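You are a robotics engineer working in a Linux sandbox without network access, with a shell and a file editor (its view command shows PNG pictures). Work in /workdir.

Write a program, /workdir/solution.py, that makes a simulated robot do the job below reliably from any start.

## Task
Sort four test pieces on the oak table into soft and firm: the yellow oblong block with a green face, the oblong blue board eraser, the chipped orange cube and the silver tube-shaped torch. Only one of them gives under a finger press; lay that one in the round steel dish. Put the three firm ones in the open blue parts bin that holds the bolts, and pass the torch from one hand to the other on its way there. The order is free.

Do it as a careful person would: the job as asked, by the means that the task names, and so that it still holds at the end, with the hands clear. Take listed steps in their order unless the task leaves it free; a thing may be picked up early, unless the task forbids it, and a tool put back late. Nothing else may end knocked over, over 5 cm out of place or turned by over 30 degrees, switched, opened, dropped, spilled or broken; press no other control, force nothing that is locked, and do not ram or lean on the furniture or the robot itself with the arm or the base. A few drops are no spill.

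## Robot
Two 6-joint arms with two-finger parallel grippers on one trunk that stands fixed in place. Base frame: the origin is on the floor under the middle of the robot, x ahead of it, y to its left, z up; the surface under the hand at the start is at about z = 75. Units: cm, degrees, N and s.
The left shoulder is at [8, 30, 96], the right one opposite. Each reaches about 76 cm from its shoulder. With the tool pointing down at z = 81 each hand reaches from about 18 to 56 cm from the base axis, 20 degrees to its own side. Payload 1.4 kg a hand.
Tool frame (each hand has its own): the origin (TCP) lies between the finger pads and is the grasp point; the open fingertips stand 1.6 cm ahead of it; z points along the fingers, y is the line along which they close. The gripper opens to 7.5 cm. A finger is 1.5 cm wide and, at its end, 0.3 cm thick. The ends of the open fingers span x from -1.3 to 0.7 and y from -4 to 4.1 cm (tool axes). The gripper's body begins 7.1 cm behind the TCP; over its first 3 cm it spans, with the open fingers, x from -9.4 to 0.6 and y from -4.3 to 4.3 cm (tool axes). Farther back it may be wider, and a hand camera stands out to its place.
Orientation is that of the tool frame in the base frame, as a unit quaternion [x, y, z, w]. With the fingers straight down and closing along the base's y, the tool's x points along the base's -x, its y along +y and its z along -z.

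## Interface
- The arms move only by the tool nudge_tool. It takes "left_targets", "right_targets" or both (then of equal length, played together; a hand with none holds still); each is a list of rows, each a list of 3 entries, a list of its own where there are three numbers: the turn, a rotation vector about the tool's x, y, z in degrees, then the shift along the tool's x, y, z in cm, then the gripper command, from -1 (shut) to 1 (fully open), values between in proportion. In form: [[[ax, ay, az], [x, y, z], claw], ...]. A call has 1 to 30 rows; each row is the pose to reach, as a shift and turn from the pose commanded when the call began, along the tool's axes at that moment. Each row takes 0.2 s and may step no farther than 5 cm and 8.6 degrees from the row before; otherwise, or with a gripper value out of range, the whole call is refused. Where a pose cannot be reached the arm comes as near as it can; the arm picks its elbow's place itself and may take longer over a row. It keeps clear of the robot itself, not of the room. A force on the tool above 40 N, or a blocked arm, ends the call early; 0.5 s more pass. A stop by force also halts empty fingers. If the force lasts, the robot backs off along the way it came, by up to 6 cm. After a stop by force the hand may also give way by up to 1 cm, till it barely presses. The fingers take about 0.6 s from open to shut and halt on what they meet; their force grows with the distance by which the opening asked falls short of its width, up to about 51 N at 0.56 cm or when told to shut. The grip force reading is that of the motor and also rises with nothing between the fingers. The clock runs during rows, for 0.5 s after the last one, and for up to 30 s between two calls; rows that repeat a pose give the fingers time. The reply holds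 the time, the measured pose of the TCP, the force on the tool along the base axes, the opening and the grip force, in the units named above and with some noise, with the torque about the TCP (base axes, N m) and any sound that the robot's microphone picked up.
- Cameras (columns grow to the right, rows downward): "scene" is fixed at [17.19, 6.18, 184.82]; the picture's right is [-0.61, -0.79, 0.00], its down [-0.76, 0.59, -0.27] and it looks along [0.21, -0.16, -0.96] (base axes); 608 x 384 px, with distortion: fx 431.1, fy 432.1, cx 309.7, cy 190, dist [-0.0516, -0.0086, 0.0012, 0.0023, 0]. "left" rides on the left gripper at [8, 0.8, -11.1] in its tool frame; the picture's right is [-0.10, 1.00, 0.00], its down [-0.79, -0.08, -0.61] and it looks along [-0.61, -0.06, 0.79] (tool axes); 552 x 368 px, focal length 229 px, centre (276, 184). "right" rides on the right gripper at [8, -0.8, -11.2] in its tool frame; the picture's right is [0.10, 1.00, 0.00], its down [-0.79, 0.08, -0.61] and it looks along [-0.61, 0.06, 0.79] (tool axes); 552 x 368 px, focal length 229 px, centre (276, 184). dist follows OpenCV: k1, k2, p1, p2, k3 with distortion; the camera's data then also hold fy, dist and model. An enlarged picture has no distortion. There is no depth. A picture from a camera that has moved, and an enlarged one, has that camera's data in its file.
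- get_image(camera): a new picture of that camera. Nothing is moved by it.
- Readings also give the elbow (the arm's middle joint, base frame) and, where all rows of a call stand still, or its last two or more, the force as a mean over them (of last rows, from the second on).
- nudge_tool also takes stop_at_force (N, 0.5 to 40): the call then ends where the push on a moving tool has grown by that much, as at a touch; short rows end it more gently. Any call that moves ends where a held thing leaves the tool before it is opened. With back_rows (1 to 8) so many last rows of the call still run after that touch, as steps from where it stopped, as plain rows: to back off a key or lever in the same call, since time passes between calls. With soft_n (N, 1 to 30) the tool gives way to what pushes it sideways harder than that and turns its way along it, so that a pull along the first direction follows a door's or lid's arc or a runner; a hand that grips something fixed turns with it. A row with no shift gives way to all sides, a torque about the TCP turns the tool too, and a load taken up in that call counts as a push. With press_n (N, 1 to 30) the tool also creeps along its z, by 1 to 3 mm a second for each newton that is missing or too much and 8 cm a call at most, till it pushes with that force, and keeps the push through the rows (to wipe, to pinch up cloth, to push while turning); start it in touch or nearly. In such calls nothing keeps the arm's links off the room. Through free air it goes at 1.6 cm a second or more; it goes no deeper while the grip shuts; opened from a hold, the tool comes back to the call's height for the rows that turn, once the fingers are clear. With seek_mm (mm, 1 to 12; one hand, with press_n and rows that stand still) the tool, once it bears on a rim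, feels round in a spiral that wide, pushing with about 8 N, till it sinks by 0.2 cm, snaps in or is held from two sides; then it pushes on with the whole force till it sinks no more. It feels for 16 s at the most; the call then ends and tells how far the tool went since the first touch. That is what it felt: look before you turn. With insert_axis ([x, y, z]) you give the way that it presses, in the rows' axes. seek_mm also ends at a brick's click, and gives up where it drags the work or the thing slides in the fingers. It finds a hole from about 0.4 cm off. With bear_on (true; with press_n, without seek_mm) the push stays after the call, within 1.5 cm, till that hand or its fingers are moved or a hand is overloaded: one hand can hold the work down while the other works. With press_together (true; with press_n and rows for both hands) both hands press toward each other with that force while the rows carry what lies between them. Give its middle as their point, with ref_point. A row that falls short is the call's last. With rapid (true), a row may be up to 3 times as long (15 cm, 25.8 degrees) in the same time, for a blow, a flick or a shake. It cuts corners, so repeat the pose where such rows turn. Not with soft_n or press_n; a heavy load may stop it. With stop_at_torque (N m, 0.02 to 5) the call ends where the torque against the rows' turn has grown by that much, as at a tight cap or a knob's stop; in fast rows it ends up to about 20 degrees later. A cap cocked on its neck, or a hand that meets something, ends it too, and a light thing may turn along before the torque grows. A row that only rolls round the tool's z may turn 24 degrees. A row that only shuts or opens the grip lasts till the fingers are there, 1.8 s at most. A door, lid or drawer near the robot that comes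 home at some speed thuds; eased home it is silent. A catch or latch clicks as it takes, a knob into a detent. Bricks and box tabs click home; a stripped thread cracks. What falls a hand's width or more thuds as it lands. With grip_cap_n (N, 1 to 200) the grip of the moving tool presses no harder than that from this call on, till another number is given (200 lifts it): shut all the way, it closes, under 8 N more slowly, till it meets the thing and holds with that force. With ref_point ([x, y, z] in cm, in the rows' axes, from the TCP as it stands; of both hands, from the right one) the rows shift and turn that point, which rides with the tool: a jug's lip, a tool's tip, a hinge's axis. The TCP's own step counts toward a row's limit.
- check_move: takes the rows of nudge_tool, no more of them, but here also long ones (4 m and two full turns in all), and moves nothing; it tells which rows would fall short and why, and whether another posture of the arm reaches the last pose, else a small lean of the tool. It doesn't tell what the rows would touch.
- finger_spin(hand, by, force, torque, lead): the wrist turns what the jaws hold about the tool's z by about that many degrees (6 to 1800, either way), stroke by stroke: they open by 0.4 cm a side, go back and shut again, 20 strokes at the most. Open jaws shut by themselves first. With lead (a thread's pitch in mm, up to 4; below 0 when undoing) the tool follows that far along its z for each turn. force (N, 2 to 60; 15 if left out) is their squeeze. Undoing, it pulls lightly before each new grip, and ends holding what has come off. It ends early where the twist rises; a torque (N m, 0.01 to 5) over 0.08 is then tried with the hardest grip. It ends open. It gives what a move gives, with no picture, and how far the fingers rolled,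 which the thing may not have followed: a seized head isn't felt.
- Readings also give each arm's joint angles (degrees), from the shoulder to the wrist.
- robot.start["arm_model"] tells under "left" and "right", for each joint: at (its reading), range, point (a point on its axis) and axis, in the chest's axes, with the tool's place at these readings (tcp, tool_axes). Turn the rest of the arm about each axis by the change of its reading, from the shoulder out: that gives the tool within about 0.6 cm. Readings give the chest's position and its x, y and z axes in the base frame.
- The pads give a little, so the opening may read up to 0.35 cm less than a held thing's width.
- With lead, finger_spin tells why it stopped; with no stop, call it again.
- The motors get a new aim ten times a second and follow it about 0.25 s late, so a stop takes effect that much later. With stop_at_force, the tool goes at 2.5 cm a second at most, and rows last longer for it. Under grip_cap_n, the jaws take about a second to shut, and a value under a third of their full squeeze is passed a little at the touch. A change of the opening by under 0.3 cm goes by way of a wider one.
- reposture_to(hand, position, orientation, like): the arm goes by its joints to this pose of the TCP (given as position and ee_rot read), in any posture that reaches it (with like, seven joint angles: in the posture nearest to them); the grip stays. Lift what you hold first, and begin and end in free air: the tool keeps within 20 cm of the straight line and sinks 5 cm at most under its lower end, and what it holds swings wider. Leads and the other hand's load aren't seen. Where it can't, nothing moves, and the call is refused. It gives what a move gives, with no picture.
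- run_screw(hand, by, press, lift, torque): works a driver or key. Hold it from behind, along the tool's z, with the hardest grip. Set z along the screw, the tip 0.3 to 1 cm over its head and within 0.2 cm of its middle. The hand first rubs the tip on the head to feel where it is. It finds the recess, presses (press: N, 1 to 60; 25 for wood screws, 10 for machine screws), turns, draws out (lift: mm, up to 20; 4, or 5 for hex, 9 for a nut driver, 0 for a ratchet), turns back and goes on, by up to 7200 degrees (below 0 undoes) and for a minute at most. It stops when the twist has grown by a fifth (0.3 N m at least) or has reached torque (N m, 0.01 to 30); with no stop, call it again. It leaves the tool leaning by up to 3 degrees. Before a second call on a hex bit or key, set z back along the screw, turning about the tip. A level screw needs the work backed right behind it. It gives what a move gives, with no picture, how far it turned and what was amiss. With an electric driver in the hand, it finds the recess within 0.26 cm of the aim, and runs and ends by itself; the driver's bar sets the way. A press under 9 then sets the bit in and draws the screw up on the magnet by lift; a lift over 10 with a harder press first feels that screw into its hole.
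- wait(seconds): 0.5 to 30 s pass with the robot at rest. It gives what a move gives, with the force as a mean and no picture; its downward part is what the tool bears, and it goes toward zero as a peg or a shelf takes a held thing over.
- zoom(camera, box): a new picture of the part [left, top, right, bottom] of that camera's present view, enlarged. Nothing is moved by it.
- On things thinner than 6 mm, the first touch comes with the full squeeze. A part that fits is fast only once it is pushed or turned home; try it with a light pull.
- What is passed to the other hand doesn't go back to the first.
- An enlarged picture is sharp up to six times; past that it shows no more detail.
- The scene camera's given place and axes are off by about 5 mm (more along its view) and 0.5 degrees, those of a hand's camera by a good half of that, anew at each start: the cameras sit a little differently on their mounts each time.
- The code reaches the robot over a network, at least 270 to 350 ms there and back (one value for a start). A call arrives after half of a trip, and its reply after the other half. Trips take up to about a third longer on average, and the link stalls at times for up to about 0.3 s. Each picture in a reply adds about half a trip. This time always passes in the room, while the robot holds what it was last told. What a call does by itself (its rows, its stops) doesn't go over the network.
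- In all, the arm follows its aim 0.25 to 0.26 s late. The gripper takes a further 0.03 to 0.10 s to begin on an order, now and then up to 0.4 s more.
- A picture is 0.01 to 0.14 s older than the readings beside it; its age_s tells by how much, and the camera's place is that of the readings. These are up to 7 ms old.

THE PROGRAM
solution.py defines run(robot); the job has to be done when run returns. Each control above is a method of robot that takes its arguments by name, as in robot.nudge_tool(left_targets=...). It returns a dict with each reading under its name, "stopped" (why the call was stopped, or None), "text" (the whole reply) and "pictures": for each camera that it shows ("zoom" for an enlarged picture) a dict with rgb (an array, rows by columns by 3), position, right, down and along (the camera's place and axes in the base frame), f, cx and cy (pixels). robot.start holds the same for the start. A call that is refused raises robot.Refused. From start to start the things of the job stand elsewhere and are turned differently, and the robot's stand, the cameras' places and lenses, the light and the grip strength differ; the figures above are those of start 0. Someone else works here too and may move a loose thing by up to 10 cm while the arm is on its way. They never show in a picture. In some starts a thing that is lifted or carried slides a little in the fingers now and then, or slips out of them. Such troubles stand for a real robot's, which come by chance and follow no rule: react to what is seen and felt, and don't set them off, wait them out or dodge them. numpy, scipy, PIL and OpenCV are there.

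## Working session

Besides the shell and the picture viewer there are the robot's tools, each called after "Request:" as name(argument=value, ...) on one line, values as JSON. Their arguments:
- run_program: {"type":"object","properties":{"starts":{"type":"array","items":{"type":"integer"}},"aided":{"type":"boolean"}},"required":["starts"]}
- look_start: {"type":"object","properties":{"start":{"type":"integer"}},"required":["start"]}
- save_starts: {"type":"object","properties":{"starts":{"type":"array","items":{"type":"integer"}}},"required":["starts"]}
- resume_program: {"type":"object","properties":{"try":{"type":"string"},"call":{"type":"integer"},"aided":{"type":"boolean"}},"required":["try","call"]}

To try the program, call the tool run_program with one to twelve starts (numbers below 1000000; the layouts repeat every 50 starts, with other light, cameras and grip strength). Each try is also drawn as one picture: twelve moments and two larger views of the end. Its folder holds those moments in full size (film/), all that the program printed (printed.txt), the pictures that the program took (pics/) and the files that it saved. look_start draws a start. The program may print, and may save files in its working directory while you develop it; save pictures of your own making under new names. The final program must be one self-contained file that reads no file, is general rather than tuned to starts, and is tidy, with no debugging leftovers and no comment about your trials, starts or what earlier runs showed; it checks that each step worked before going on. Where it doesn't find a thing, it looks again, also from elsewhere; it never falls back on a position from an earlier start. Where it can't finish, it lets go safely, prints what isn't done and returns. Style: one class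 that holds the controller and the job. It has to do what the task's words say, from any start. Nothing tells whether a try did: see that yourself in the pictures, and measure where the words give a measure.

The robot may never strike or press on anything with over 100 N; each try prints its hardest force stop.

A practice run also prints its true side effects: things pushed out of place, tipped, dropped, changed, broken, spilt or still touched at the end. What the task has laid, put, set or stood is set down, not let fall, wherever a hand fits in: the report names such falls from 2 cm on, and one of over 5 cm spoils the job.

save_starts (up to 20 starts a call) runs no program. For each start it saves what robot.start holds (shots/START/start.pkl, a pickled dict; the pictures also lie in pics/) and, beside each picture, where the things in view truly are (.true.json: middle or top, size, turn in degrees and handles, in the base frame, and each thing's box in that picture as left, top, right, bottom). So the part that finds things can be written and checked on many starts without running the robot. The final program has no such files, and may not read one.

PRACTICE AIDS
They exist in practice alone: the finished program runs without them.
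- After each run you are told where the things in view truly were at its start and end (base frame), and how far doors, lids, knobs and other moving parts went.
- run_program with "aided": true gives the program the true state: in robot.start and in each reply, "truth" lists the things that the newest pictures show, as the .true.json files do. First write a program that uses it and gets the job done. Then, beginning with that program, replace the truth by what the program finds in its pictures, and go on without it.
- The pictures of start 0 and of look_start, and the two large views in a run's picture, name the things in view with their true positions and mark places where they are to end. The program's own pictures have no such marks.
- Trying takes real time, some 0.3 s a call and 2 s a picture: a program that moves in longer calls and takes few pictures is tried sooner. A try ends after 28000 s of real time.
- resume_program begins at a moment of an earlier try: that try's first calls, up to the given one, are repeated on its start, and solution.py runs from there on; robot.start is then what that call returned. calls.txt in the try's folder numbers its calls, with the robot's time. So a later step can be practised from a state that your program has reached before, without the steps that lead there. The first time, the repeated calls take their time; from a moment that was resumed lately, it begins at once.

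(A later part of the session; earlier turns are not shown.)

```bash
cd /workdir; ls; ls dev; wc -l dev/*.py; cat solution.py; sed -n 1,420p dev/sorter.py
```

```text
dev
pics
runs
shots
solution.py
start0
view
L
__pycache__
base.py
cam.py
col.py
data.py
devsol.py
ed.py
fake.py
mkdata.py
mont.py
reg0.py
rl.py
sorter.py
sorter_v1.py
sorter_v2.py
t_find.py
t_find2.py
t_fit.py
t_lie.py
t_plan.py
tips.py
truth.py
wire.py
wrap.py
    43 dev/base.py
    20 dev/cam.py
    27 dev/col.py
    35 dev/data.py
     5 dev/devsol.py
    17 dev/ed.py
    28 dev/fake.py
     6 dev/mkdata.py
    15 dev/mont.py
    68 dev/reg0.py
    51 dev/rl.py
  1234 dev/sorter.py
   984 dev/sorter_v1.py
  1071 dev/sorter_v2.py
    15 dev/t_find.py
    28 dev/t_find2.py
    55 dev/t_fit.py
     7 dev/t_lie.py
    46 dev/t_plan.py
    21 dev/tips.py
    16 dev/truth.py
    34 dev/wire.py
    73 dev/wrap.py
  3899 total
import sys
sys.path.insert(0,'/workdir/dev')
def run(robot):
    import wrap
    wrap.main(robot)
"""Sorts four test pieces into soft (steel dish) and firm (blue parts bin).

The scene camera maps the table and the things on it. A hand finds its true pose on that map
by matching the wood grain in its own picture. Every piece is squeezed between the fingers to
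tell soft from firm, and the torch changes hands on its way to the bin.

Poses are 4 x 4 matrices, or stacks of them. Units are cm, degrees and N.
"""
from collections import Counter
from types import SimpleNamespace as Record

import cv2
import numpy as np
from scipy.spatial.distance import cdist
from scipy.spatial.transform import Rotation

TABLE = 75.0
PIECES = ("sponge", "cube", "torch", "eraser")
SIZES = {"sponge": (9.6, 6.6, 3.2), "cube": (3.0, 3.0, 3.0), "torch": (16.7, 4.4, 4.4),
         "eraser": (11.2, 5.0, 3.0), "bin": (20.0, 14.0, 9.0), "dish": (14.8, 14.8, 4.2)}
CORNER_RADIUS = {"sponge": 0.9, "cube": 0.05, "eraser": 0.7, "dish": 7.4}
TORCH_PROFILE = np.array([(-8.35, 1.5), (2.4, 1.5), (4.1, 2.2), (8.35, 2.2)])  # along, radius
TORCH_REST = (1.94, -3.0)  # height of the middle and pitch when it lies on head and tail
FLOORS = {"bin": 0.3, "dish": 1.4}
BOLT_HEIGHT = 1.5
CLUTTER_HEIGHT = 8.0
SLOTS = {"cube": (-7.2, -1.5), "torch": (0.0, 4.2), "eraser": (1.0, -1.0), "sponge": (1.0, -1.0)}

FULL_OPENING = 7.5
FINGERTIP = (0.4, 0.22, 1.6)  # tool x, offset from the pad, tool z
FINGER_OUTLINE = np.array([  # tool x, tool z, thickness
    (0.6, -6.3, 2.8), (0.6, -5.0, 2.8), (0.6, -2.5, 1.5), (0.6, 1.6, 0.3), (-0.7, 1.6, 0.3),
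    (-5.3, -2.9, 1.6), (-7.2, -4.0, 2.2), (-9.4, -4.6, 2.4), (-9.4, -6.3, 2.6), (0.6, -4.6, 2.6)])
SHELF = ((2.0, 0.0, 82.0), (14.0, 42.0, 3.5))  # the robot's own: middle, half size
LIGHT_PRESS, HARD_PRESS, FULL_PRESS = 4, 14, 200
SOFT_GIVE = 0.4
TORCH_SAG = 2.0
ATTEMPTS = 30

MAP_ORIGIN, MAP_SIZE, MAP_CELL = np.array([10.0, -65.0]), np.array([85.0, 130.0]), 0.125
FLOOR_CELL = 0.1
FLOOR_GRID = np.moveaxis(np.mgrid[-9:9:FLOOR_CELL, -6:6:FLOOR_CELL], 0, -1)


def shift(x=0.0, y=0.0, z=0.0):
    offset = np.stack(np.broadcast_arrays(x, y, z), -1)
    pose = np.tile(np.eye(4), offset.shape[:-1] + (1, 1))
    pose[..., :3, 3] = offset
    return pose


def turn(axis, degrees):
    angle = np.radians(degrees)
    i, j = {"x": (1, 2), "y": (2, 0), "z": (0, 1)}[axis]
    pose = np.tile(np.eye(4), np.shape(angle) + (1, 1))
    pose[..., i, i] = pose[..., j, j] = np.cos(angle)
    pose[..., j, i], pose[..., i, j] = np.sin(angle), -np.sin(angle)
    return pose


def frame(axes, origin):
    pose = shift(*origin)
    pose[:3, :3] = axes
    return pose


def pointing_down(lean):
    """The tool pointing down, with its fingers swung forward by `lean`."""
    return turn("y", 180.0 - np.asarray(lean))


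def transform(pose, points):
    return points @ np.swapaxes(pose[..., :3, :3], -1, -2) + pose[..., None, :3, 3]


def difference(pose, origin):
    """Shift and rotation vector, along the base axes, that lead from `origin` to `pose`."""
    spin = Rotation.from_matrix(pose[..., :3, :3] @ np.swapaxes(origin[..., :3, :3], -1, -2))
    return np.concatenate([pose[..., :3, 3] - origin[..., :3, 3], spin.as_rotvec(degrees=True)], -1)


def displaced(pose, change):
    """The pose after a shift and a turn about its own origin; the reverse of `difference`."""
    result = shift(*np.moveaxis(pose[..., :3, 3] + change[..., :3], -1, 0))
    spin = Rotation.from_rotvec(change[..., 3:], degrees=True)
    result[..., :3, :3] = spin.as_matrix() @ pose[..., :3, :3]
    return result


def separation(pose, other):
    """How far two poses are apart, with ten degrees counting as a centimetre."""
    return np.linalg.norm(difference(pose, other) / (1, 1, 1, 10, 10, 10), axis=-1)


def at_pose(thing, pose):
    return Record(**dict(vars(thing), pose=pose))


def line(start, end, count=12):
    return displaced(start, np.linspace(0, 1, count)[:, None] * difference(end, start))


def combinations(*values):
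    return [grid.ravel().astype(float) for grid in np.meshgrid(*values, indexing="ij")]


def box_distance(points, half):
    excess = np.abs(points) - half
    return np.linalg.norm(np.maximum(excess, 0), axis=-1) + np.minimum(excess.max(-1), 0)


def blurred(layer, sigma):
    return cv2.GaussianBlur(layer, (0, 0), sigma)


def grown(layer, radius):
    return cv2.dilate(layer, cv2.getStructuringElement(cv2.MORPH_ELLIPSE, (2 * round(radius) + 1,) * 2))


def shortfall(value, wanted, least):
    """A cost that is 0 from `wanted` up, 1 at `least` and infinite below that."""
    return np.where(value < least, np.inf, (np.maximum(wanted - value, 0) / (wanted - least)) ** 2)


class Sorter:
    """The controller and the job. A step that does not work out raises RuntimeError."""

    def __init__(self, robot):
        self.robot = robot
        self.readings = robot.start
        self.arms = [self.make_arm(name) for name in ("left", "right")]
        self.things = {}           # by name: size, pose and the container it lies in
        self.soft = {}             # by name: whether it gave under the fingers
        self.setbacks = Counter()  # by name: how often laying it down has failed
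        self.leeway = 0.0          # clearance waived when nothing can be done otherwise
        self.torch_taker = None
        self.scene = self.grain = self.bare = self.top = self.bolts = None
        self.clutter = np.full((1, 1), CLUTTER_HEIGHT)

    # ---------------------------------------------------------------- kinematics

    def make_arm(self, name):
        model = self.robot.start["arm_model"][name]
        chest = np.array(self.robot.start["chest position"])
        points, axes = np.array(model["point"]) + chest, np.array(model["axis"])
        tool = frame(model["tool_axes"], model["tcp"] + chest)
        wrist = points[6] + axes[6] * ((points[5] - points[6]) @ axes[6])
        arm = Record(
            name=name, side=np.sign(points[0, 1]), base=np.append(points[0, :2], points[1, 2]),
            shoulder=np.linalg.norm((points[1] - points[0])[:2]),
            links=np.linalg.norm(np.diff([points[1], points[3], points[4], wrist], axis=0), axis=1),
            wrist=(wrist - tool[:3, 3]) @ tool[:3, :3],
            aim=self.read_pose(name),  # the pose last commanded
            lag=np.zeros(6),           # from the pose read to the pose commanded
            error=np.zeros(6),         # from the pose read to the true pose on the map
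            tips={-1: [], 1: []}, opening=FULL_OPENING, halted=False, piece=None, grip=None)
        joints = [0, 1, 3, 4, 5, 6]
        ranges, now = np.array(model["range"])[joints], np.array(model["at"])[joints]
        arm.limits = ranges - ranges.mean(1, keepdims=True)
        arm.limits[1:4] = (ranges + (self.joint_angles(arm, tool)[0] - now)[:, None])[1:4]
        arm.rest = (shift(*arm.base) @ turn("z", 65 * arm.side) @ shift(27, 0, 3)
                    @ pointing_down(12))
        return arm

    @staticmethod
    def joint_angles(arm, pose):
        """Angles for a pose, or for the nearest one in reach, and the reach left over."""
        upper, fore, last = arm.links
        wrist = pose[..., :3, :3] @ arm.wrist + pose[..., :3, 3] - arm.base
        swing = np.arctan2(wrist[..., 1], wrist[..., 0])
        axes = turn("z", -np.degrees(swing)) @ pose
        pitch = np.arctan2(axes[..., 0, 2], axes[..., 2, 2]) % (2 * np.pi)
        yaw = -np.arcsin(np.clip(axes[..., 1, 2], -1, 1))
        roll = np.arctan2(axes[..., 1, 0], axes[..., 1, 1])
        out = np.hypot(wrist[..., 0], wrist[..., 1]) - arm.shoulder - last * np.sin(pitch)
        up = wrist[..., 2] - last * np.cos(pitch)
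        span = np.hypot(out, up)
        elbow = np.arccos(np.clip((span**2 - upper**2 - fore**2) / (2 * upper * fore), -1, 0.98))
        lift = np.arctan2(out, up) - np.arctan2(fore * np.sin(elbow), upper + fore * np.cos(elbow))
        angles = np.stack([swing, lift, elbow, pitch - lift - elbow, yaw, roll], -1)
        return np.degrees(angles), upper + fore - span

    @staticmethod
    def chain(arm, angles):
        """Poses of the shoulder, the ends of the three links and the tool."""
        swing, lift, elbow, pitch, yaw, roll = np.moveaxis(angles, -1, 0)
        poses = [shift(*arm.base) @ turn("z", swing) @ shift(arm.shoulder)]
        for angle, length in zip((lift, elbow, pitch), arm.links):
            poses.append(poses[-1] @ turn("y", angle) @ shift(z=length))
        return poses + [poses[-1] @ turn("x", yaw) @ turn("z", roll) @ shift(*-arm.wrist)]

    def within_reach(self, arm, poses):
        angles = self.joint_angles(arm, poses)[0]
        return self.chain(arm, np.clip(angles, arm.limits[:, 0] + 1, arm.limits[:, 1] - 1))[-1]

    def strain(self, arm, poses):
        """Cost of coming near a joint's stop or the end of the reach."""
        angles, spare = self.joint_angles(arm, displaced(poses, -arm.error))
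        room = np.minimum(angles - arm.limits[:, 0], arm.limits[:, 1] - angles).min(-1)
        return 3 * shortfall(room, 12, 4) + 3 * shortfall(spare, 2.2, 0.7)

    def read_pose(self, name):
        axes = Rotation.from_quat(self.readings[name + "_ee_rot"]).as_matrix()
        return frame(axes, self.readings[name + "_position"])

    def true_pose(self, arm):
        return displaced(self.read_pose(arm.name), arm.error)

    def aimed_pose(self, arm):
        return displaced(displaced(arm.aim, -arm.lag), arm.error)

    def width(self, arm):
        return self.readings[arm.name + "_gripper_width"]

    def other(self, arm):
        return self.arms[arm is self.arms[0]]

    # ---------------------------------------------------------------- shapes

    @staticmethod
    def parts(thing):
        """Corner points of the convex parts of a thing, about its middle."""
        half = np.array(thing.size) / 2
        angle = np.radians(np.arange(7.5, 360, 15))
        circle = np.stack([np.cos(angle), np.sin(angle)], 1)
        if thing.name == "torch":
            rings = [np.insert(radius * circle, 0, along, 1) for along, radius in TORCH_PROFILE]
            return [np.vstack(rings[:2]), np.vstack(rings[1:])]
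        if thing.name == "bin":
            wall = [(-1, -1), (-1, 0), (-0.5, 1), (1, 1), (1, -1)]
            lip = [(-0.5, 0.9), (-0.5, 1), (1, 1), (1, 0.9)]
            return [half * [(x, y, z) for x, z in outline for y in (-across, across)]
                    for outline, across in ((wall, 1), (lip, 1.07))]
        radius = CORNER_RADIUS[thing.name]
        outline = radius * circle + np.sign(circle) * (half[:2] - radius)
        levels = [half[2]] if thing.name == "dish" else [half[2], -half[2]]
        return [np.vstack([np.insert(outline, 2, level, 1) for level in levels])]

    @staticmethod
    def piece_balls(piece):
        """Balls (x, y, z, radius) that outline a piece."""
        if piece.name == "torch":
            along, angle = combinations(np.linspace(-8.35, 8.35, 13), np.radians(range(0, 360, 45)))
            radius = np.interp(along, *TORCH_PROFILE.T)
            return np.stack([along, radius * np.cos(angle), radius * np.sin(angle), 0 * along], 1)
        half = np.array(piece.size) / 2 - 0.3
        grid = combinations(*[np.linspace(-h, h, int(1.6 * h) + 2) for h in half[:2]],
                            [-half[2], half[2]])
        return np.insert(np.stack(grid, 1), 3, 0.3, 1)

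    @staticmethod
    def hand_parts(opening):
        """Balls (x, y, z, radius) that outline each finger, the body, the camera and the wrist."""
        x, z, thickness = np.vstack([
            np.linspace(a, b, int(np.linalg.norm(b - a) / 1.1) + 1, endpoint=False)
            for a, b in zip(FINGER_OUTLINE, FINGER_OUTLINE[1:])]).T
        fingers = [np.vstack([np.stack([x, side * (opening / 2 + face * thickness), z, 0 * x], 1)
                              for face in (0, 1)]) for side in (-1, 1)]
        body = combinations(np.linspace(-8.6, -0.2, 6), np.linspace(-3.5, 3.5, 4), -7.1, 1.3)
        camera = [(x, 0, -11.6, 1.0) for x in np.arange(0, 8, 1.2)] + [(8.6, 0, -11.8, 2.0)]
        wrist = [(-4.4, 0, -11, 3.2), (-4.4, 0, -17, 5.0)]
        return fingers + [np.stack(body, 1), np.array(camera), np.array(wrist)]

    def hand_balls(self, opening):
        return np.vstack(self.hand_parts(opening))

    @staticmethod
    def grip_width(piece):
        return 2 * TORCH_PROFILE[0, 1] if piece.name == "torch" else piece.size[1]

    @staticmethod
    def distance(thing, points):
        """Distance from points to a thing; the bin and the dish are hollow."""
        local = (points - thing.pose[:3, 3]) @ thing.pose[:3, :3]
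        x, y, z = np.moveaxis(local, -1, 0)
        half = np.array(thing.size) / 2
        if thing.name == "torch":
            gaps = np.abs(x) - half[0], np.hypot(y, z) - np.interp(x, *TORCH_PROFILE.T)
        elif thing.name == "bin":
            outside = np.maximum(np.abs(x) - half[0], np.abs(y) - half[1] - 0.5 * (z > 3))
            slope = 0.74 * (z - 0.9 * np.maximum(x + half[0], 0))
            front = np.hypot(np.maximum(np.abs(x + half[0] - 0.15) - 0.2, 0), np.maximum(z, 0))
            inside = np.minimum(half[0] - x, half[1] - np.abs(y)) - 0.35
            gaps = np.maximum(inside, outside), np.maximum(z - half[2], slope)
            return np.minimum(np.hypot(*np.maximum(gaps, 0)), np.maximum(front, outside))
        elif thing.name == "dish":
            radius = np.hypot(x, y)
            wall = np.interp(z, (-1, half[2]), (6.1, 6.9))
            gaps = np.maximum(wall - radius, radius - half[0]), z - half[2]
        else:
            return box_distance(local, half)
        return np.hypot(*np.maximum(gaps, 0))

    def clearance(self, poses, balls, ignore=None):
        """For each pose, the least gap between the balls and what is on or at the table."""
        points = transform(poses, balls[:, :3])
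        gap = points[..., 2] - TABLE - self.on_map(self.clutter, points) + 0.8
        gap = np.minimum(gap, box_distance(points - SHELF[0], SHELF[1]) - 1.5)
        for arm in self.arms:
            gap = np.minimum(gap, np.linalg.norm(points[..., :2] - arm.base[:2], axis=-1) - 7.5)
        for thing in self.things.values():
            if thing.name != ignore:
                gap = np.minimum(gap, self.distance(thing, points))
        return (gap - balls[:, 3]).min(-1)

    @staticmethod
    def on_map(layer, points):
        cells = np.clip((points[..., :2] - MAP_ORIGIN) / MAP_CELL, 0, np.array(layer.shape) - 1)
        return layer[cells[..., 0].astype(int), cells[..., 1].astype(int)]

    # ---------------------------------------------------------------- pictures

    @staticmethod
    def make_view(picture):
        """A picture with its camera and with a mask for each colour, balanced on the oak."""
        smooth = cv2.GaussianBlur(picture["rgb"].astype(np.float32), (0, 0), 0.8) + 8
        red, green, blue = np.moveaxis(np.log(smooth), -1, 0)
        u, v, light = red - green, blue - green, smooth[..., 1] / 185
        oak = (u > 0.03) & (u < 0.45) & (v > -0.75) & (v < -0.2) & (light > 0.55)
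        if oak.mean() > 0.03:
            u, v = u - np.median(u[oak]) + 0.23, v - np.median(v[oak]) - 0.42
            light = light / np.median(light[oak])
        tint = v + 1.6 * u
        grey = (v > -0.27) & (v < 0.06) & (np.abs(tint) < 0.2)
        colours = {
            "oak": (v < -0.3) & (u < 0.38) & (np.abs(tint + 0.04) < 0.15) & (light > 0.3),
            "sponge": (tint < -0.24) & (v < -0.18) & (v > -1.1),
            "cube": (u > 0.39) & (v < -0.5) & (np.abs(tint - 0.08) < 0.25),
            "eraser": (v > 0.04) & (v < 0.34) & (u < -0.08) & (u + v < 0.09),
            "bin": (v > 0.34) | (v > 0.04) & (u < 0.15) & (u + v >= 0.09),
            "torch": grey & (light > 0.42),
            "dish": grey,
            "dark": (light < 0.58) & (v > -0.42) & (v < 0.1) & (np.abs(tint) < 0.25)}
        axes = np.stack([picture[key] for key in ("right", "down", "along")], 1)
        lens = np.array([[picture["f"], 0, picture["cx"] - 0.5],
                         [0, picture["f"], picture["cy"] - 0.5], [0, 0, 1]])
        return Record(pose=frame(axes, picture["position"]), lens=lens, colours=colours,
                      rgb=smooth, valid=picture["rgb"].any(-1))

    @staticmethod
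    def project(view, points):
        local = (points - view.pose[:3, 3]) @ view.pose[:3, :3]
        return local[..., :2] / np.maximum(local[..., 2:], 1.0) * view.lens[0, 0] + view.lens[:2, 2]

    @staticmethod
    def from_above(view, layer, height, cell=MAP_CELL):
        """A layer of a picture laid on the map, as if all of it lay at the given height."""
        corner = np.append(MAP_ORIGIN, height) - view.pose[:3, 3]
        plane = np.stack([(0, cell, 0), (cell, 0, 0), corner], 1)
        rows, columns = np.indices(layer.shape)
        rays = np.stack([columns, rows, np.ones_like(rows)], -1) @ np.linalg.inv(view.lens).T
        sink = -(rays @ view.pose[2, :3]) / np.linalg.norm(rays, axis=-1)
        sharp = sink > np.sqrt(abs(corner[2]) / view.lens[0, 0] / 0.45)
        return cv2.warpPerspective(
            np.float32(layer * (view.valid & sharp)), view.lens @ view.pose[:3, :3].T @ plane,
            tuple(int(side / cell) for side in MAP_SIZE[::-1]),
            flags=cv2.INTER_LINEAR | cv2.WARP_INVERSE_MAP)

    def blank_arms(self, view):
        """Marks as unknown what the arms hide in a view from the scene camera."""
        octagon = turn("z", np.arange(0, 360, 45))[:, None, :3, 0] @ view.pose[:3, :3].T
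        for arm in self.arms:
            tool = self.true_pose(arm)
            parts = [(transform(tool, part[:, :3]), part[:, 3:] + 0.4)
                     for part in self.hand_parts(self.width(arm))]
            joints = self.chain(arm, self.joint_angles(arm, self.read_pose(arm.name))[0])
            parts += [(np.array([a[:3, 3], b[:3, 3]]), 5.3) for a, b in zip(joints, joints[1:4])]
            parts += [(transform(joints[3], np.array([(0, 0, 0), (-6, 0, 0)])), 4.2)]
            view.valid &= self.paint(view.valid.shape, [
                self.project(view, np.vstack(points + octagon * radii)) for points, radii in parts]) == 0
        return view

    def scene_view(self):
        """The scene camera's picture at twice its size, put together from four enlargements."""
        whole = self.robot.start["pictures"]["scene"]
        height, width = whole["rgb"].shape[:2]
        joined = dict(whole, f=2 * whole["f"], cx=2 * whole["cx"], cy=2 * whole["cy"],
                      rgb=np.zeros((2 * height, 2 * width, 3), np.float32))
        for left, top in zip(*combinations((0, 0.47), (0, 0.47))):
            box = np.array([left, top, left + 0.53, top + 0.53]) * [width, height, width, height]
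            tile = self.robot.zoom(camera="scene", box=box.astype(int).tolist())["pictures"]["zoom"]
            scale = joined["f"] / tile["f"]
            x, y = (joined[key] - 0.5 - scale * (tile[key] - 0.5) for key in ("cx", "cy"))
            part = cv2.warpAffine(np.float32(tile["rgb"]), np.array([[scale, 0, x], [0, scale, y]]),
                                  (2 * width, 2 * height), borderValue=(-1e6,) * 3)
            filled = part[..., 1] >= 0
            shared = filled & joined["rgb"].any(-1)
            gain = (joined["rgb"][shared, 1].sum() + 1) / (part[shared, 1].sum() + 1)
            joined["rgb"][filled] = gain * part[filled]
        return self.make_view(joined)

    def hand_view(self, arm, reply=None):
        """A picture from a hand's camera, which also tells where that hand truly is."""
        picture = (reply or self.robot.get_image(camera=arm.name))["pictures"][arm.name]
        view, tool = self.make_view(picture), self.read_pose(arm.name)
        view.pose = np.linalg.inv(tool) @ view.pose
        self.correct_mount(arm, view)
        self.blank_hand(arm, view)
        self.register(arm, view, tool)
        return view

    def blank_hand(self, arm, view):
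        """Marks as unknown what a hand hides from its camera; fingers hide no firm piece they hold."""
        parts = [part[:, :3] for part in self.hand_parts(self.width(arm))[:3]]
        parts[2] = np.vstack([part[part[:, 2] < -5.5] for part in parts])
        in_front = parts[2:] if arm.piece and not self.soft[arm.piece.name] else parts
        hidden = self.paint(view.valid.shape, [self.project(view, part) for part in in_front])
        view.valid &= cv2.dilate(hidden, np.ones((5, 5), np.uint8)) == 0

    def correct_mount(self, arm, view):
        """Moves the camera, given in the tool's frame, so that the fingertips line up."""
        normal, moment = 0.02 * np.eye(3), np.zeros(3)
        for side, sightings in arm.tips.items():
            tip = np.array([FINGERTIP[0], side * (self.width(arm) / 2 + FINGERTIP[1]), FINGERTIP[2]])
            if arm.piece is None and self.width(arm) > 4:
                wedge = np.array([(-1, 0), (1, 0), (13, 16), (-4, 16), (-4, 8)]) * (side, 1) + (14, 8)
                left, top = self.project(view, tip).astype(int) - (28, 22)
                area = np.float32(view.colours["dark"][top:top + 52, left:left + 57])
                match = cv2.matchTemplate(area, np.float32(self.paint((24, 29), [wedge])),
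                                          cv2.TM_CCOEFF_NORMED)
```

```bash
cd /workdir; sed -n 420,830p dev/sorter.py
```

```text
                                          cv2.TM_CCOEFF_NORMED)
                _, score, _, (x, y) = cv2.minMaxLoc(match)
                if score > 0.85:
                    ray = view.pose[:3, :3] @ np.linalg.solve(view.lens, (left + x + 14, top + y + 8, 1))
                    across = np.eye(3) - np.outer(ray, ray) / (ray @ ray)
                    sightings.append(np.vstack([across, across @ (tip - view.pose[:3, 3])]))
            if sightings:
                mean = np.mean(sightings, 0)
                normal, moment = normal + mean[:3], moment + mean[3]
        view.pose[:3, 3] += np.linalg.solve(normal, moment)

    def wood_grain(self, view):
        """The fine pattern of the table top on the map, and where it can be seen."""
        oak = np.uint8(self.from_above(view, view.colours["oak"], TABLE) > 0.5)
        oak = np.float32(cv2.erode(cv2.medianBlur(oak, 5), np.ones((7, 7), np.uint8)))
        shade = self.from_above(view, np.log(view.rgb[..., 1:]).sum(-1), TABLE) * oak
        fine, coarse = (cv2.GaussianBlur(shade, (0, 0), sigma)
                        / (cv2.GaussianBlur(oak, (0, 0), sigma) + 1e-6) for sigma in (0.8, 4))
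        return np.clip(fine - coarse, -0.12, 0.12) * oak, oak

    def match_grain(self, view, search, half=20):
        """Table points as a view has them, and the same points on the map."""
        grain, oak = self.wood_grain(view)
        shared = cv2.blur(oak * self.bare, (2 * half + 1,) * 2)
        wide, pairs = half + search, []
        for i, j in np.argwhere(shared[wide:-wide:half, wide:-wide:half] > 0.55) * half + wide:
            match = cv2.matchTemplate(
                self.grain[i - wide:i + wide + 1, j - wide:j + wide + 1],
                grain[i - half:i + half + 1, j - half:j + half + 1], cv2.TM_CCOEFF_NORMED)
            _, score, _, (b, a) = cv2.minMaxLoc(match)
            if score > 0.4 and 0 < min(a, b) and max(a, b) < 2 * search:
                before, after = match[[a - 1, a], [b, b - 1]], match[[a + 1, a], [b, b + 1]]
                peak = (a, b) + 0.5 * (after - before) / (2 * score - before - after + 1e-6)
                pairs.append([(i, j), peak + (i - search, j - search)])
        return np.moveaxis(np.reshape(pairs, (-1, 2, 2)) * MAP_CELL + MAP_ORIGIN, 1, 0)

    def register(self, arm, view, tool):
        """Puts a hand's view on the map; the hand's error is updated where the grain matches."""
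        mount, pose = view.pose, displaced(tool, arm.error)
        random = np.random.default_rng(0)
        for search, tolerance in ((40, 0.6), (20, 0.3), (8, 0.2), (4, 0.15)):
            view.pose = pose @ mount
            seen, mapped = self.match_grain(view, search)
            if len(seen) < 6:
                break
            rays = (np.insert(seen, 2, TABLE, 1) - view.pose[:3, 3]) @ view.pose[:3, :3]
            nudged = displaced(pose, 0.01 * np.eye(6)) @ mount
            rays, origins = rays @ np.swapaxes(nudged[:, :3, :3], 1, 2), nudged[:, None, :3, 3]
            hits = origins + rays * (TABLE - origins[..., 2:]) / rays[..., 2:]
            slopes = np.moveaxis(hits[..., :2] - seen, 0, -1) / 0.01
            prior = np.diag((0.5 * tolerance / np.array([0.7, 0.7, 0.5, 2.5, 2.5, 2.5])) ** 2)
            agree = random.random((150, len(seen))).argsort(1) < 3
            for _ in range(4):
                normal = np.tensordot(agree, np.swapaxes(slopes, 1, 2) @ slopes, 1) + prior
                moment = agree @ np.einsum("nki,nk->ni", slopes, mapped - seen)
                changes = np.linalg.solve(normal, moment[..., None])[..., 0]
                misses = np.einsum("nki,ti->tnk", slopes, changes) - (mapped - seen)
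                agree = np.linalg.norm(misses, axis=-1) < tolerance
            support = agree.sum(1)
            pose = displaced(pose, changes[support.argmax()])
        else:
            view.support = (support.max(), len(seen))
            jump = np.linalg.norm((difference(pose, tool) - arm.error)[:3])
            if support.max() >= max(10, (0.5 if jump < 1.5 else 0.75) * len(seen)):
                arm.error = difference(pose, tool)
        view.pose = displaced(tool, arm.error) @ mount

    # ---------------------------------------------------------------- finding things

    @staticmethod
    def paint(shape, outlines):
        mask = np.zeros(shape, np.uint8)
        for outline in outlines:
            cv2.fillConvexPoly(mask, cv2.convexHull(np.int32(np.round(outline * 16))), 1, shift=4)
        return mask

    @staticmethod
    def pixels_per_cm(view, thing):
        return view.lens[0, 0] / np.linalg.norm((thing.pose - view.pose)[:3, 3])

    def silhouette(self, thing, view):
        return self.paint(view.valid.shape, [self.project(view, transform(thing.pose, part))
                                             for part in self.parts(thing)])

    def outline_score(self, thing, view, reach):
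        """A function of a pose: how well the thing's outline lies on edges that bound its colour."""
        parts, scale = self.parts(thing), self.pixels_per_cm(view, thing)
        pixels = self.project(view, transform(thing.pose, np.vstack(parts)))
        low, high = np.clip([pixels.min(0) - reach * scale, pixels.max(0) + reach * scale],
                            0, view.valid.shape[::-1]).astype(int)
        if min(high - low) < 10:
            return lambda pose: 0.0
        crop = np.s_[low[1]:high[1], low[0]:high[0]]
        weight = np.pad(view.valid[crop][2:-2, 2:-2], 2) / scale
        own = np.float32(view.colours[thing.name][crop])
        if thing.name in ("eraser", "torch"):  # their shaded sides look grey
            own = np.maximum(own, np.float32(0.6) * view.colours["dish"][crop])
        if thing.name == "torch":  # its rim mirrors what is around it
            own = grown(own, 0.25 * scale)
        down, right = np.gradient(sum(blurred(own, sigma) * sigma for sigma in scale * np.array([0.15, 0.45])))
        inward = 1.25 * (right + 1j * down) * weight
        down, right = np.gradient(np.log(blurred(view.rgb[crop], 0.9) + 7), axis=(0, 1))
        energy = (right**2 + down**2).sum(-1)
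        edges = ((right + 1j * down) ** 2).sum(-1) / (0.5 * energy + blurred(energy, 4) + 4e-4)
        edges = (blurred(edges.real, 1.5) + 1j * blurred(edges.imag, 1.5)) * weight

        def score(pose):
            mask = self.paint(own.shape, [self.project(view, transform(pose, part)) - low for part in parts])
            total = 0.0
            for contour in cv2.findContours(mask, cv2.RETR_EXTERNAL, cv2.CHAIN_APPROX_NONE)[0]:
                x, y = contour[::2, 0].T
                normal = (np.roll(y - 1j * x, -2) - np.roll(y - 1j * x, 2)) / 4
                total += np.vdot(normal, inward[y, x]) + np.vdot(normal**2 / (abs(normal) + 1e-6), edges[y, x])
            return total.real

        return score

    def fit(self, thing, views, moved, spans, stiffness):
        """The thing at the best of the poses `moved(a, b, c)`, sought within `spans` of zero."""
        scores = [self.outline_score(thing, view, spans[0] + 3) for view in views]
        steps = np.stack(combinations(*[(-1, 0, 1)] * 3), 1)

        def merit(change):
            pose = moved(*change)
            return sum(score(pose) for score in scores) - stiffness * np.linalg.norm(change)

        def climb(change):
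            for stride in (0.5, 0.25, 0.12, 0.06):
                for _ in range(6):
                    step = max(stride * steps, key=lambda step: merit(change + step))
                    change = change + step
                    if not step.any():
                        break
            return change

        grid = np.stack(combinations(*[range(-span, span + 1) for span in spans]), 1)
        starts = [np.zeros(3)] + [change for change in sorted(grid, key=merit)[-3:] if change.any()]
        return at_pose(thing, moved(*max(map(climb, starts), key=merit)))

    def fit_lying(self, thing, views, spans=(1, 1, 1), stiffness=0.05):
        return self.fit(thing, views, lambda x, y, yaw: displaced(thing.pose, np.array([x, y, 0, 0, 0, 10 * yaw])),
                        spans, stiffness)

    def shares(self, thing, view, colour):
        """The share of a colour within a thing's outline, and just around it."""
        inside = self.silhouette(thing, view)
        around = grown(inside, 0.7 * self.pixels_per_cm(view, thing)) - inside
        areas = [(area > 0) & view.valid for area in (inside, around)]
        return [view.colours[colour][area].sum() / max(area.sum(), 50) for area in areas]

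    def likeness(self, thing, view):
        return np.subtract(*self.shares(thing, view, thing.name))

    def guesses(self, thing, view, home):
        """Rough poses at which a thing's shape matches its colour, seen from above."""
        name, cell, parts = thing.name, 0.25, self.parts(thing)
        floor = TABLE + (FLOORS[home.name] if home else 0)
        layer, oak = (self.from_above(view, view.colours[colour], floor + 0.7 * thing.size[2], cell)
                      for colour in (name, "oak"))
        if home:
            layer *= self.paint(layer.shape, [((transform(home.pose, part)[:, :2] - MAP_ORIGIN) / cell)[:, ::-1]
                                              for part in self.parts(home)])
        period = {"dish": 10, "cube": 90, "torch": 360}.get(name, 180)
        reach, matches = int((np.hypot(*thing.size[:2]) / 2 + 1.5) / cell), []
        for yaw in range(-period // 2, period // 2, 10):
            outlines = [transform(turn("z", yaw), part)[:, 1::-1] / cell + reach for part in parts]
            inside = self.paint((2 * reach + 1,) * 2, outlines)
            around = grown(inside, 5) - inside
            match = cv2.filter2D(layer, -1, inside / inside.sum() - around / around.sum())
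            if not home and name != "bin":
                match *= cv2.filter2D(0.5 + 0.5 * oak, -1, around / around.sum())
            _, score, _, place = cv2.minMaxLoc(match)
            matches.append((score, yaw, *(MAP_ORIGIN + cell * np.array(place[::-1]))))
        height, pitch = TORCH_REST if name == "torch" else (thing.size[2] / 2, 0)
        peaks = [max(group.tolist()) for group in np.array_split(matches, 4) if len(group)]
        return [shift(x, y, floor + height) @ turn("z", yaw) @ turn("y", pitch)
                for score, yaw, x, y in peaks if score > max(0.2, 0.7 * max(peaks)[0])]

    def find(self, name, view, home=None):
        """The best match for a thing that lies on the table or in a container, or None."""
        length, width, height = SIZES[name]
        best, best_score = None, 0.3 if home else 0.72
        for size in [SIZES[name]] + [(length, height, width)] * (name in ("sponge", "eraser")):
            shape = Record(name=name, size=size, home=home and home.name)
            for pose in self.guesses(shape, view, home):
                thing = self.fit_lying(at_pose(shape, pose), [view])
                score = self.likeness(thing, view) - 0.1 * (size != SIZES[name])
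                score += 0 if home else 0.3 * self.shares(thing, view, "oak")[1]
                if score > best_score:
                    best, best_score = thing, score
        return best

    def map_table(self):
        """Takes the table's grain from the scene, and a height for whatever else covers it."""
        self.grain, self.bare = self.wood_grain(self.scene)
        known = self.paint(self.scene.valid.shape, [
            self.project(self.scene, transform(thing.pose, part))
            for thing in self.things.values() for part in self.parts(thing)])
        unknown = ~self.scene.colours["oak"] & (cv2.dilate(known, np.ones((13, 13), np.uint8)) == 0)
        self.top = self.paint(self.bare.shape, [np.argwhere(cv2.erode(self.bare, np.ones((5, 5))))[:, ::-1]])
        covered = np.uint8(self.from_above(self.scene, unknown, TABLE + 2) > 0.5) & self.top
        depth = cv2.distanceTransform(cv2.medianBlur(covered, 5), cv2.DIST_L2, 3) * MAP_CELL
        self.clutter = cv2.dilate(np.clip(4 * (depth - 0.5), 0, CLUTTER_HEIGHT), np.ones((25, 25), np.uint8))

    def map_bolts(self, view):
        """Marks, in the bin's own frame, where something lies on its floor."""
        floor = transform(self.things["bin"].pose, np.insert(FLOOR_GRID, 2, 0, -1))
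        layer = self.from_above(view, ~view.colours["bin"], TABLE + BOLT_HEIGHT)
        taken = np.uint8(self.on_map(layer, floor) > 0.5)
        _, labels = cv2.connectedComponents(cv2.morphologyEx(taken, cv2.MORPH_OPEN, np.ones((4, 4))))
        border = np.concatenate([[0], labels[0], labels[-1], labels[:, 0], labels[:, -1]])
        self.bolts = cv2.dilate(np.uint8(~np.isin(labels, border)), np.ones((3, 3), np.uint8))

    def relief(self, home):
        """A function that gives the height of the floor, bolt or piece under points in a container."""
        if home is None:
            return lambda points: TABLE
        heights = TABLE + FLOORS[home.name] + BOLT_HEIGHT * self.bolts * (home.name == "bin")
        grid = transform(home.pose, np.insert(FLOOR_GRID, 2, 0, -1))
        for thing in self.things.values():
            if thing.home == home.name:
                for level in np.arange(TABLE + 1, TABLE + 9, 0.3):
                    grid[..., 2] = level
                    heights = np.maximum(heights, level * (self.distance(thing, grid) < 0.25))

        def height_under(points):
            local = transform(np.linalg.inv(home.pose), points)[..., :2] - FLOOR_GRID[0, 0]
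            cells = np.clip(local / FLOOR_CELL, 0, np.array(heights.shape) - 1).astype(int)
            return heights[cells[..., 0], cells[..., 1]]

        return height_under

    def close_ups(self, thing):
        """An enlarged view of a thing from the scene camera, or none if it is out of sight."""
        height, width = np.array(self.scene.valid.shape) / 2
        middle = self.project(self.scene, thing.pose[:3, 3]) / 2
        if not (0 < middle[0] < width and 0 < middle[1] < height):
            return []
        half = self.pixels_per_cm(self.scene, thing) * (thing.size[0] / 4 + 4) * np.array([width / height, 1])
        middle = np.clip(middle, half, (width, height) - half)
        box = np.concatenate([middle - half, middle + half]).astype(int).tolist()
        return [self.blank_arms(self.make_view(self.robot.zoom(camera="scene", box=box)["pictures"]["zoom"]))]

    def relocate(self, thing, pose):
        """Gives a thing a new pose, together with what lies in it; returns the move."""
        move = pose @ np.linalg.inv(thing.pose)
        for other in self.things.values():
            if other is thing or other.home == thing.name:
                other.pose = move @ other.pose
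        return move

    def look_for(self, name, view):
        """Brings a thing up to date from a view; it is forgotten if its place is seen to be bare."""
        known = self.things.get(name)
        if any(thing.home == name for thing in self.things.values()):
            span = 11 if self.shares(known, view, "oak")[0] > 0.2 else 1
            self.relocate(known, self.fit_lying(known, [view], (span, span, 0), 0.5).pose)
            return
        homes = [self.things[home] for home in ("bin", "dish") if name in self.soft and home in self.things]
        for home in [None] + homes[:1 if name == "torch" else 2]:
            thing = self.find(name, view, home)
            if thing and (home or not any(self.lies_in(thing, other) for other in homes)):
                self.things[name] = thing
                break
        else:
            if known and self.shares(known, view, "oak")[0] > 0.4:
                del self.things[name]
        if name == "bin" and name in self.things and self.bolts is None:
            self.map_bolts(view)

    @staticmethod
    def lies_in(thing, home):
        x, y = (np.linalg.inv(home.pose) @ thing.pose)[:2, 3] / home.size[:2]
        return (np.hypot(x, y) if home.name == "dish" else max(abs(x), abs(y))) < 0.5

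    def survey(self):
        """Finds everything anew, with the arms out of the way; the hands look for what is missing."""
        for arm in self.arms:
            self.park(arm)
        first, self.scene = self.scene is None, self.scene_view()
        for name in reversed(SIZES):
            self.look_for(name, self.scene)
        self.map_table()
        if first:
            readings, self.readings = self.readings, self.robot.start
            for arm in self.arms:
                self.hand_view(arm, self.robot.start)
            self.readings = readings
        for arm in self.arms:
            self.search(arm)

    def search(self, arm):
        """Carries a hand's camera over its side of the table until nothing is missing."""
        for swing, reach in ((20, 36), (-15, 32), (-55, 38), (-35, 54), (0, 54)):
            missing = [name for name in reversed(SIZES) if name not in self.things]
            if not missing:
                break
            self.travel(arm, shift(*arm.base) @ turn("z", swing * arm.side) @ shift(reach, 0, 3) @ pointing_down(45))
            view = self.hand_view(arm)
            for name in missing:
                self.look_for(name, view)
            self.map_table()
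        self.park(arm)

    # ---------------------------------------------------------------- planning

    @staticmethod
    def grips(piece):
        """Poses of the tool in a piece's frame, and their costs."""
        if piece.name == "torch":
            along, flip, lean = combinations((-5.5, -4.5, -3.5, 0, 1), (0, 180), range(0, 41, 10))
            cost = ((along - 0.5) / 4) ** 2 + ((lean - 15) / 30) ** 2
            return shift(along, 0, 0.2) @ turn("z", flip) @ pointing_down(lean), cost
        spare = max(piece.size[0] / 2 - 2.2, 0)
        along, lean = combinations(np.unique(spare * np.array([-1, -0.5, 0, 0.5, 1])),
                                   (-10, 0, 10, 20, 28, 35, 42, 48))
        cost = (along / 2.5) ** 2 + ((lean - 15) / 30) ** 2
        return shift(along, 0, piece.size[2] / 2 - 0.8) @ pointing_down(lean), cost

    @staticmethod
    def stances(piece):
        """Poses in which a piece may be taken to lie; the jaws square up a small skew."""
        if piece.name == "torch":
            yaw, skew, roll = combinations(0, 0, (-20, -10, 0, 10, 20))
        elif piece.name == "cube":
            yaw, skew, roll = combinations(range(0, 360, 90), range(-20, 21, 10), (-20, -10, 0, 10, 20))
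        else:
            yaw, skew, roll = combinations((0, 180), 0, (-8, 0, 8))
        slack = {"torch": 15, "cube": 9, "eraser": 7, "sponge": 4}[piece.name]
        return piece.pose @ turn("z", yaw + skew) @ turn("x", roll), (skew**2 + roll**2) / slack**2

    def spots(self, piece, home):
        """Poses in which a piece can be let go in its home, or on the table, and their costs."""
        balls, height_under = self.piece_balls(piece), self.relief(home)

        def lowered(poses):
            points = transform(poses, balls[:, :3])
            return shift(z=(height_under(points) - points[..., 2] + balls[:, 3]).max(1)) @ poses

        yaws = range(-45, 45, 15) if piece.name == "cube" else range(-90, 90, 10)
        if home is None:
            x, y, yaw = combinations(np.arange(28, 50, 3), np.arange(-28, 29, 4), yaws)
            poses, cost = shift(x, y) @ turn("z", yaw), np.hypot(x - 38, y) / 8 + np.abs(yaw) / 40
            inside = self.on_map(self.top, transform(shift(-3) @ poses, balls[:, :3])).all(1)
            wanted, least = 5.0, 1.5
        else:
            slot = (home.name == "bin") * 0.6 ** self.setbacks[piece.name] * np.array(SLOTS[piece.name])
            dx, dy, yaw = combinations(0.7 * np.arange(-6, 17), 0.5 * np.arange(-12, 11), yaws)
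            local = shift(slot[0] + dx, slot[1] + dy) @ turn("z", yaw)
            extent = np.abs(transform(local, np.vstack(self.parts(piece))[::3])[..., :2]).max(1)
            poses, inside = home.pose @ local, (extent < np.array(home.size[:2]) / 2).all(1)
            if home.name == "dish":
                cost = np.hypot(dx, dy)
            elif piece.name == "cube":
                cost = np.hypot(dx, dy) / 4
            else:
                cost = np.abs(dx) / 3 + np.abs(dy) + np.abs(yaw) / 10
            wanted, least = 0.9, 0.2
        poses, cost = lowered(poses[inside]), cost[inside]
        gaps = np.min([(self.distance(thing, transform(poses, balls[:, :3])) - balls[:, 3]).min(1)
                       for thing in self.things.values() if thing.name != piece.name and not thing.home], 0)
        cost = cost + 2 * shortfall(gaps, wanted, least) + poses[:, 2, 3] - poses[:, 2, 3].min()
        best = np.argsort(cost)[:min(120, np.isfinite(cost).sum())]
        round_ = piece.name == "torch"
        index, flip, pitch, roll = combinations(
            best, range(0, 360, 90 if piece.name == "cube" else 180),
            np.array([-5, -3, -2, -1, 0, 1, 2, 3, 5]) * min(9, 60 / piece.size[0]),
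            range(-40, 41, 8) if round_ else range(-16, 17, 8))
        index = index.astype(int)
        tipped = lowered(poses[index] @ turn("z", flip) @ turn("y", pitch) @ turn("x", roll))
        fall = np.maximum(tipped[:, 2, 3] - poses[index, 2, 3], 0)
        return tipped, cost[index] + 2 * fall + (pitch / 15) ** 2 + (roll / (60 if round_ else 15)) ** 2

    def best_pose(self, arm, piece, poses, costs, opening):
        """The cheapest of some tool poses, counting reach and clearance: (cost, pose)."""
        costs = costs + np.maximum(self.strain(arm, poses), self.strain(arm, shift(z=3.5) @ poses))
        order, balls, best = np.argsort(costs), self.hand_balls(opening), (np.inf, None)
        for batch in np.array_split(order, len(order) // 100 + 1):
            if not len(batch) or costs[batch[0]] >= best[0]:
                break
            gaps = self.clearance(poses[batch], balls, piece.name)
            totals = costs[batch] + 4 * shortfall(gaps, 1.1, 0.2 - self.leeway)
            if totals.min() < best[0]:
                best = totals.min(), poses[batch[totals.argmin()]]
        return best

    def take_pose(self, arm, piece, grip):
        """The best way to take a lying piece with a grip: (cost, pose, opening)."""
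        poses, costs = self.stances(piece)
        options = []
        for extra, play in ((0, 2.6), (1, 1.4)):
            opening = min(self.grip_width(piece) + play, FULL_OPENING)
            options.append((*self.best_pose(arm, piece, poses @ grip, costs + extra, opening), opening))
        return min(options, key=lambda option: option[0])

    def release_opening(self, piece):
        return min(self.grip_width(piece) + 0.9, FULL_OPENING)

    def lay_pose(self, arm, piece, grip, spots):
        return self.best_pose(arm, piece, spots[0] @ grip, spots[1], self.release_opening(piece))

    def plan_carry(self, piece, home, arms):
        """The hand and the grip that best suit both taking a piece and laying it down."""
        spots, best = self.spots(piece, home), Record(cost=np.inf)
        options = [(cost + self.take_pose(arm, piece, grip)[0], arm, grip)
                   for arm in arms for grip, cost in zip(*self.grips(piece))]
        for cost, arm, grip in sorted(options, key=lambda option: option[0]):
            if not len(spots[1]) or cost + spots[1].min() >= best.cost:
                break
            cost += self.lay_pose(arm, piece, grip, spots)[0]
            if cost < best.cost:
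```

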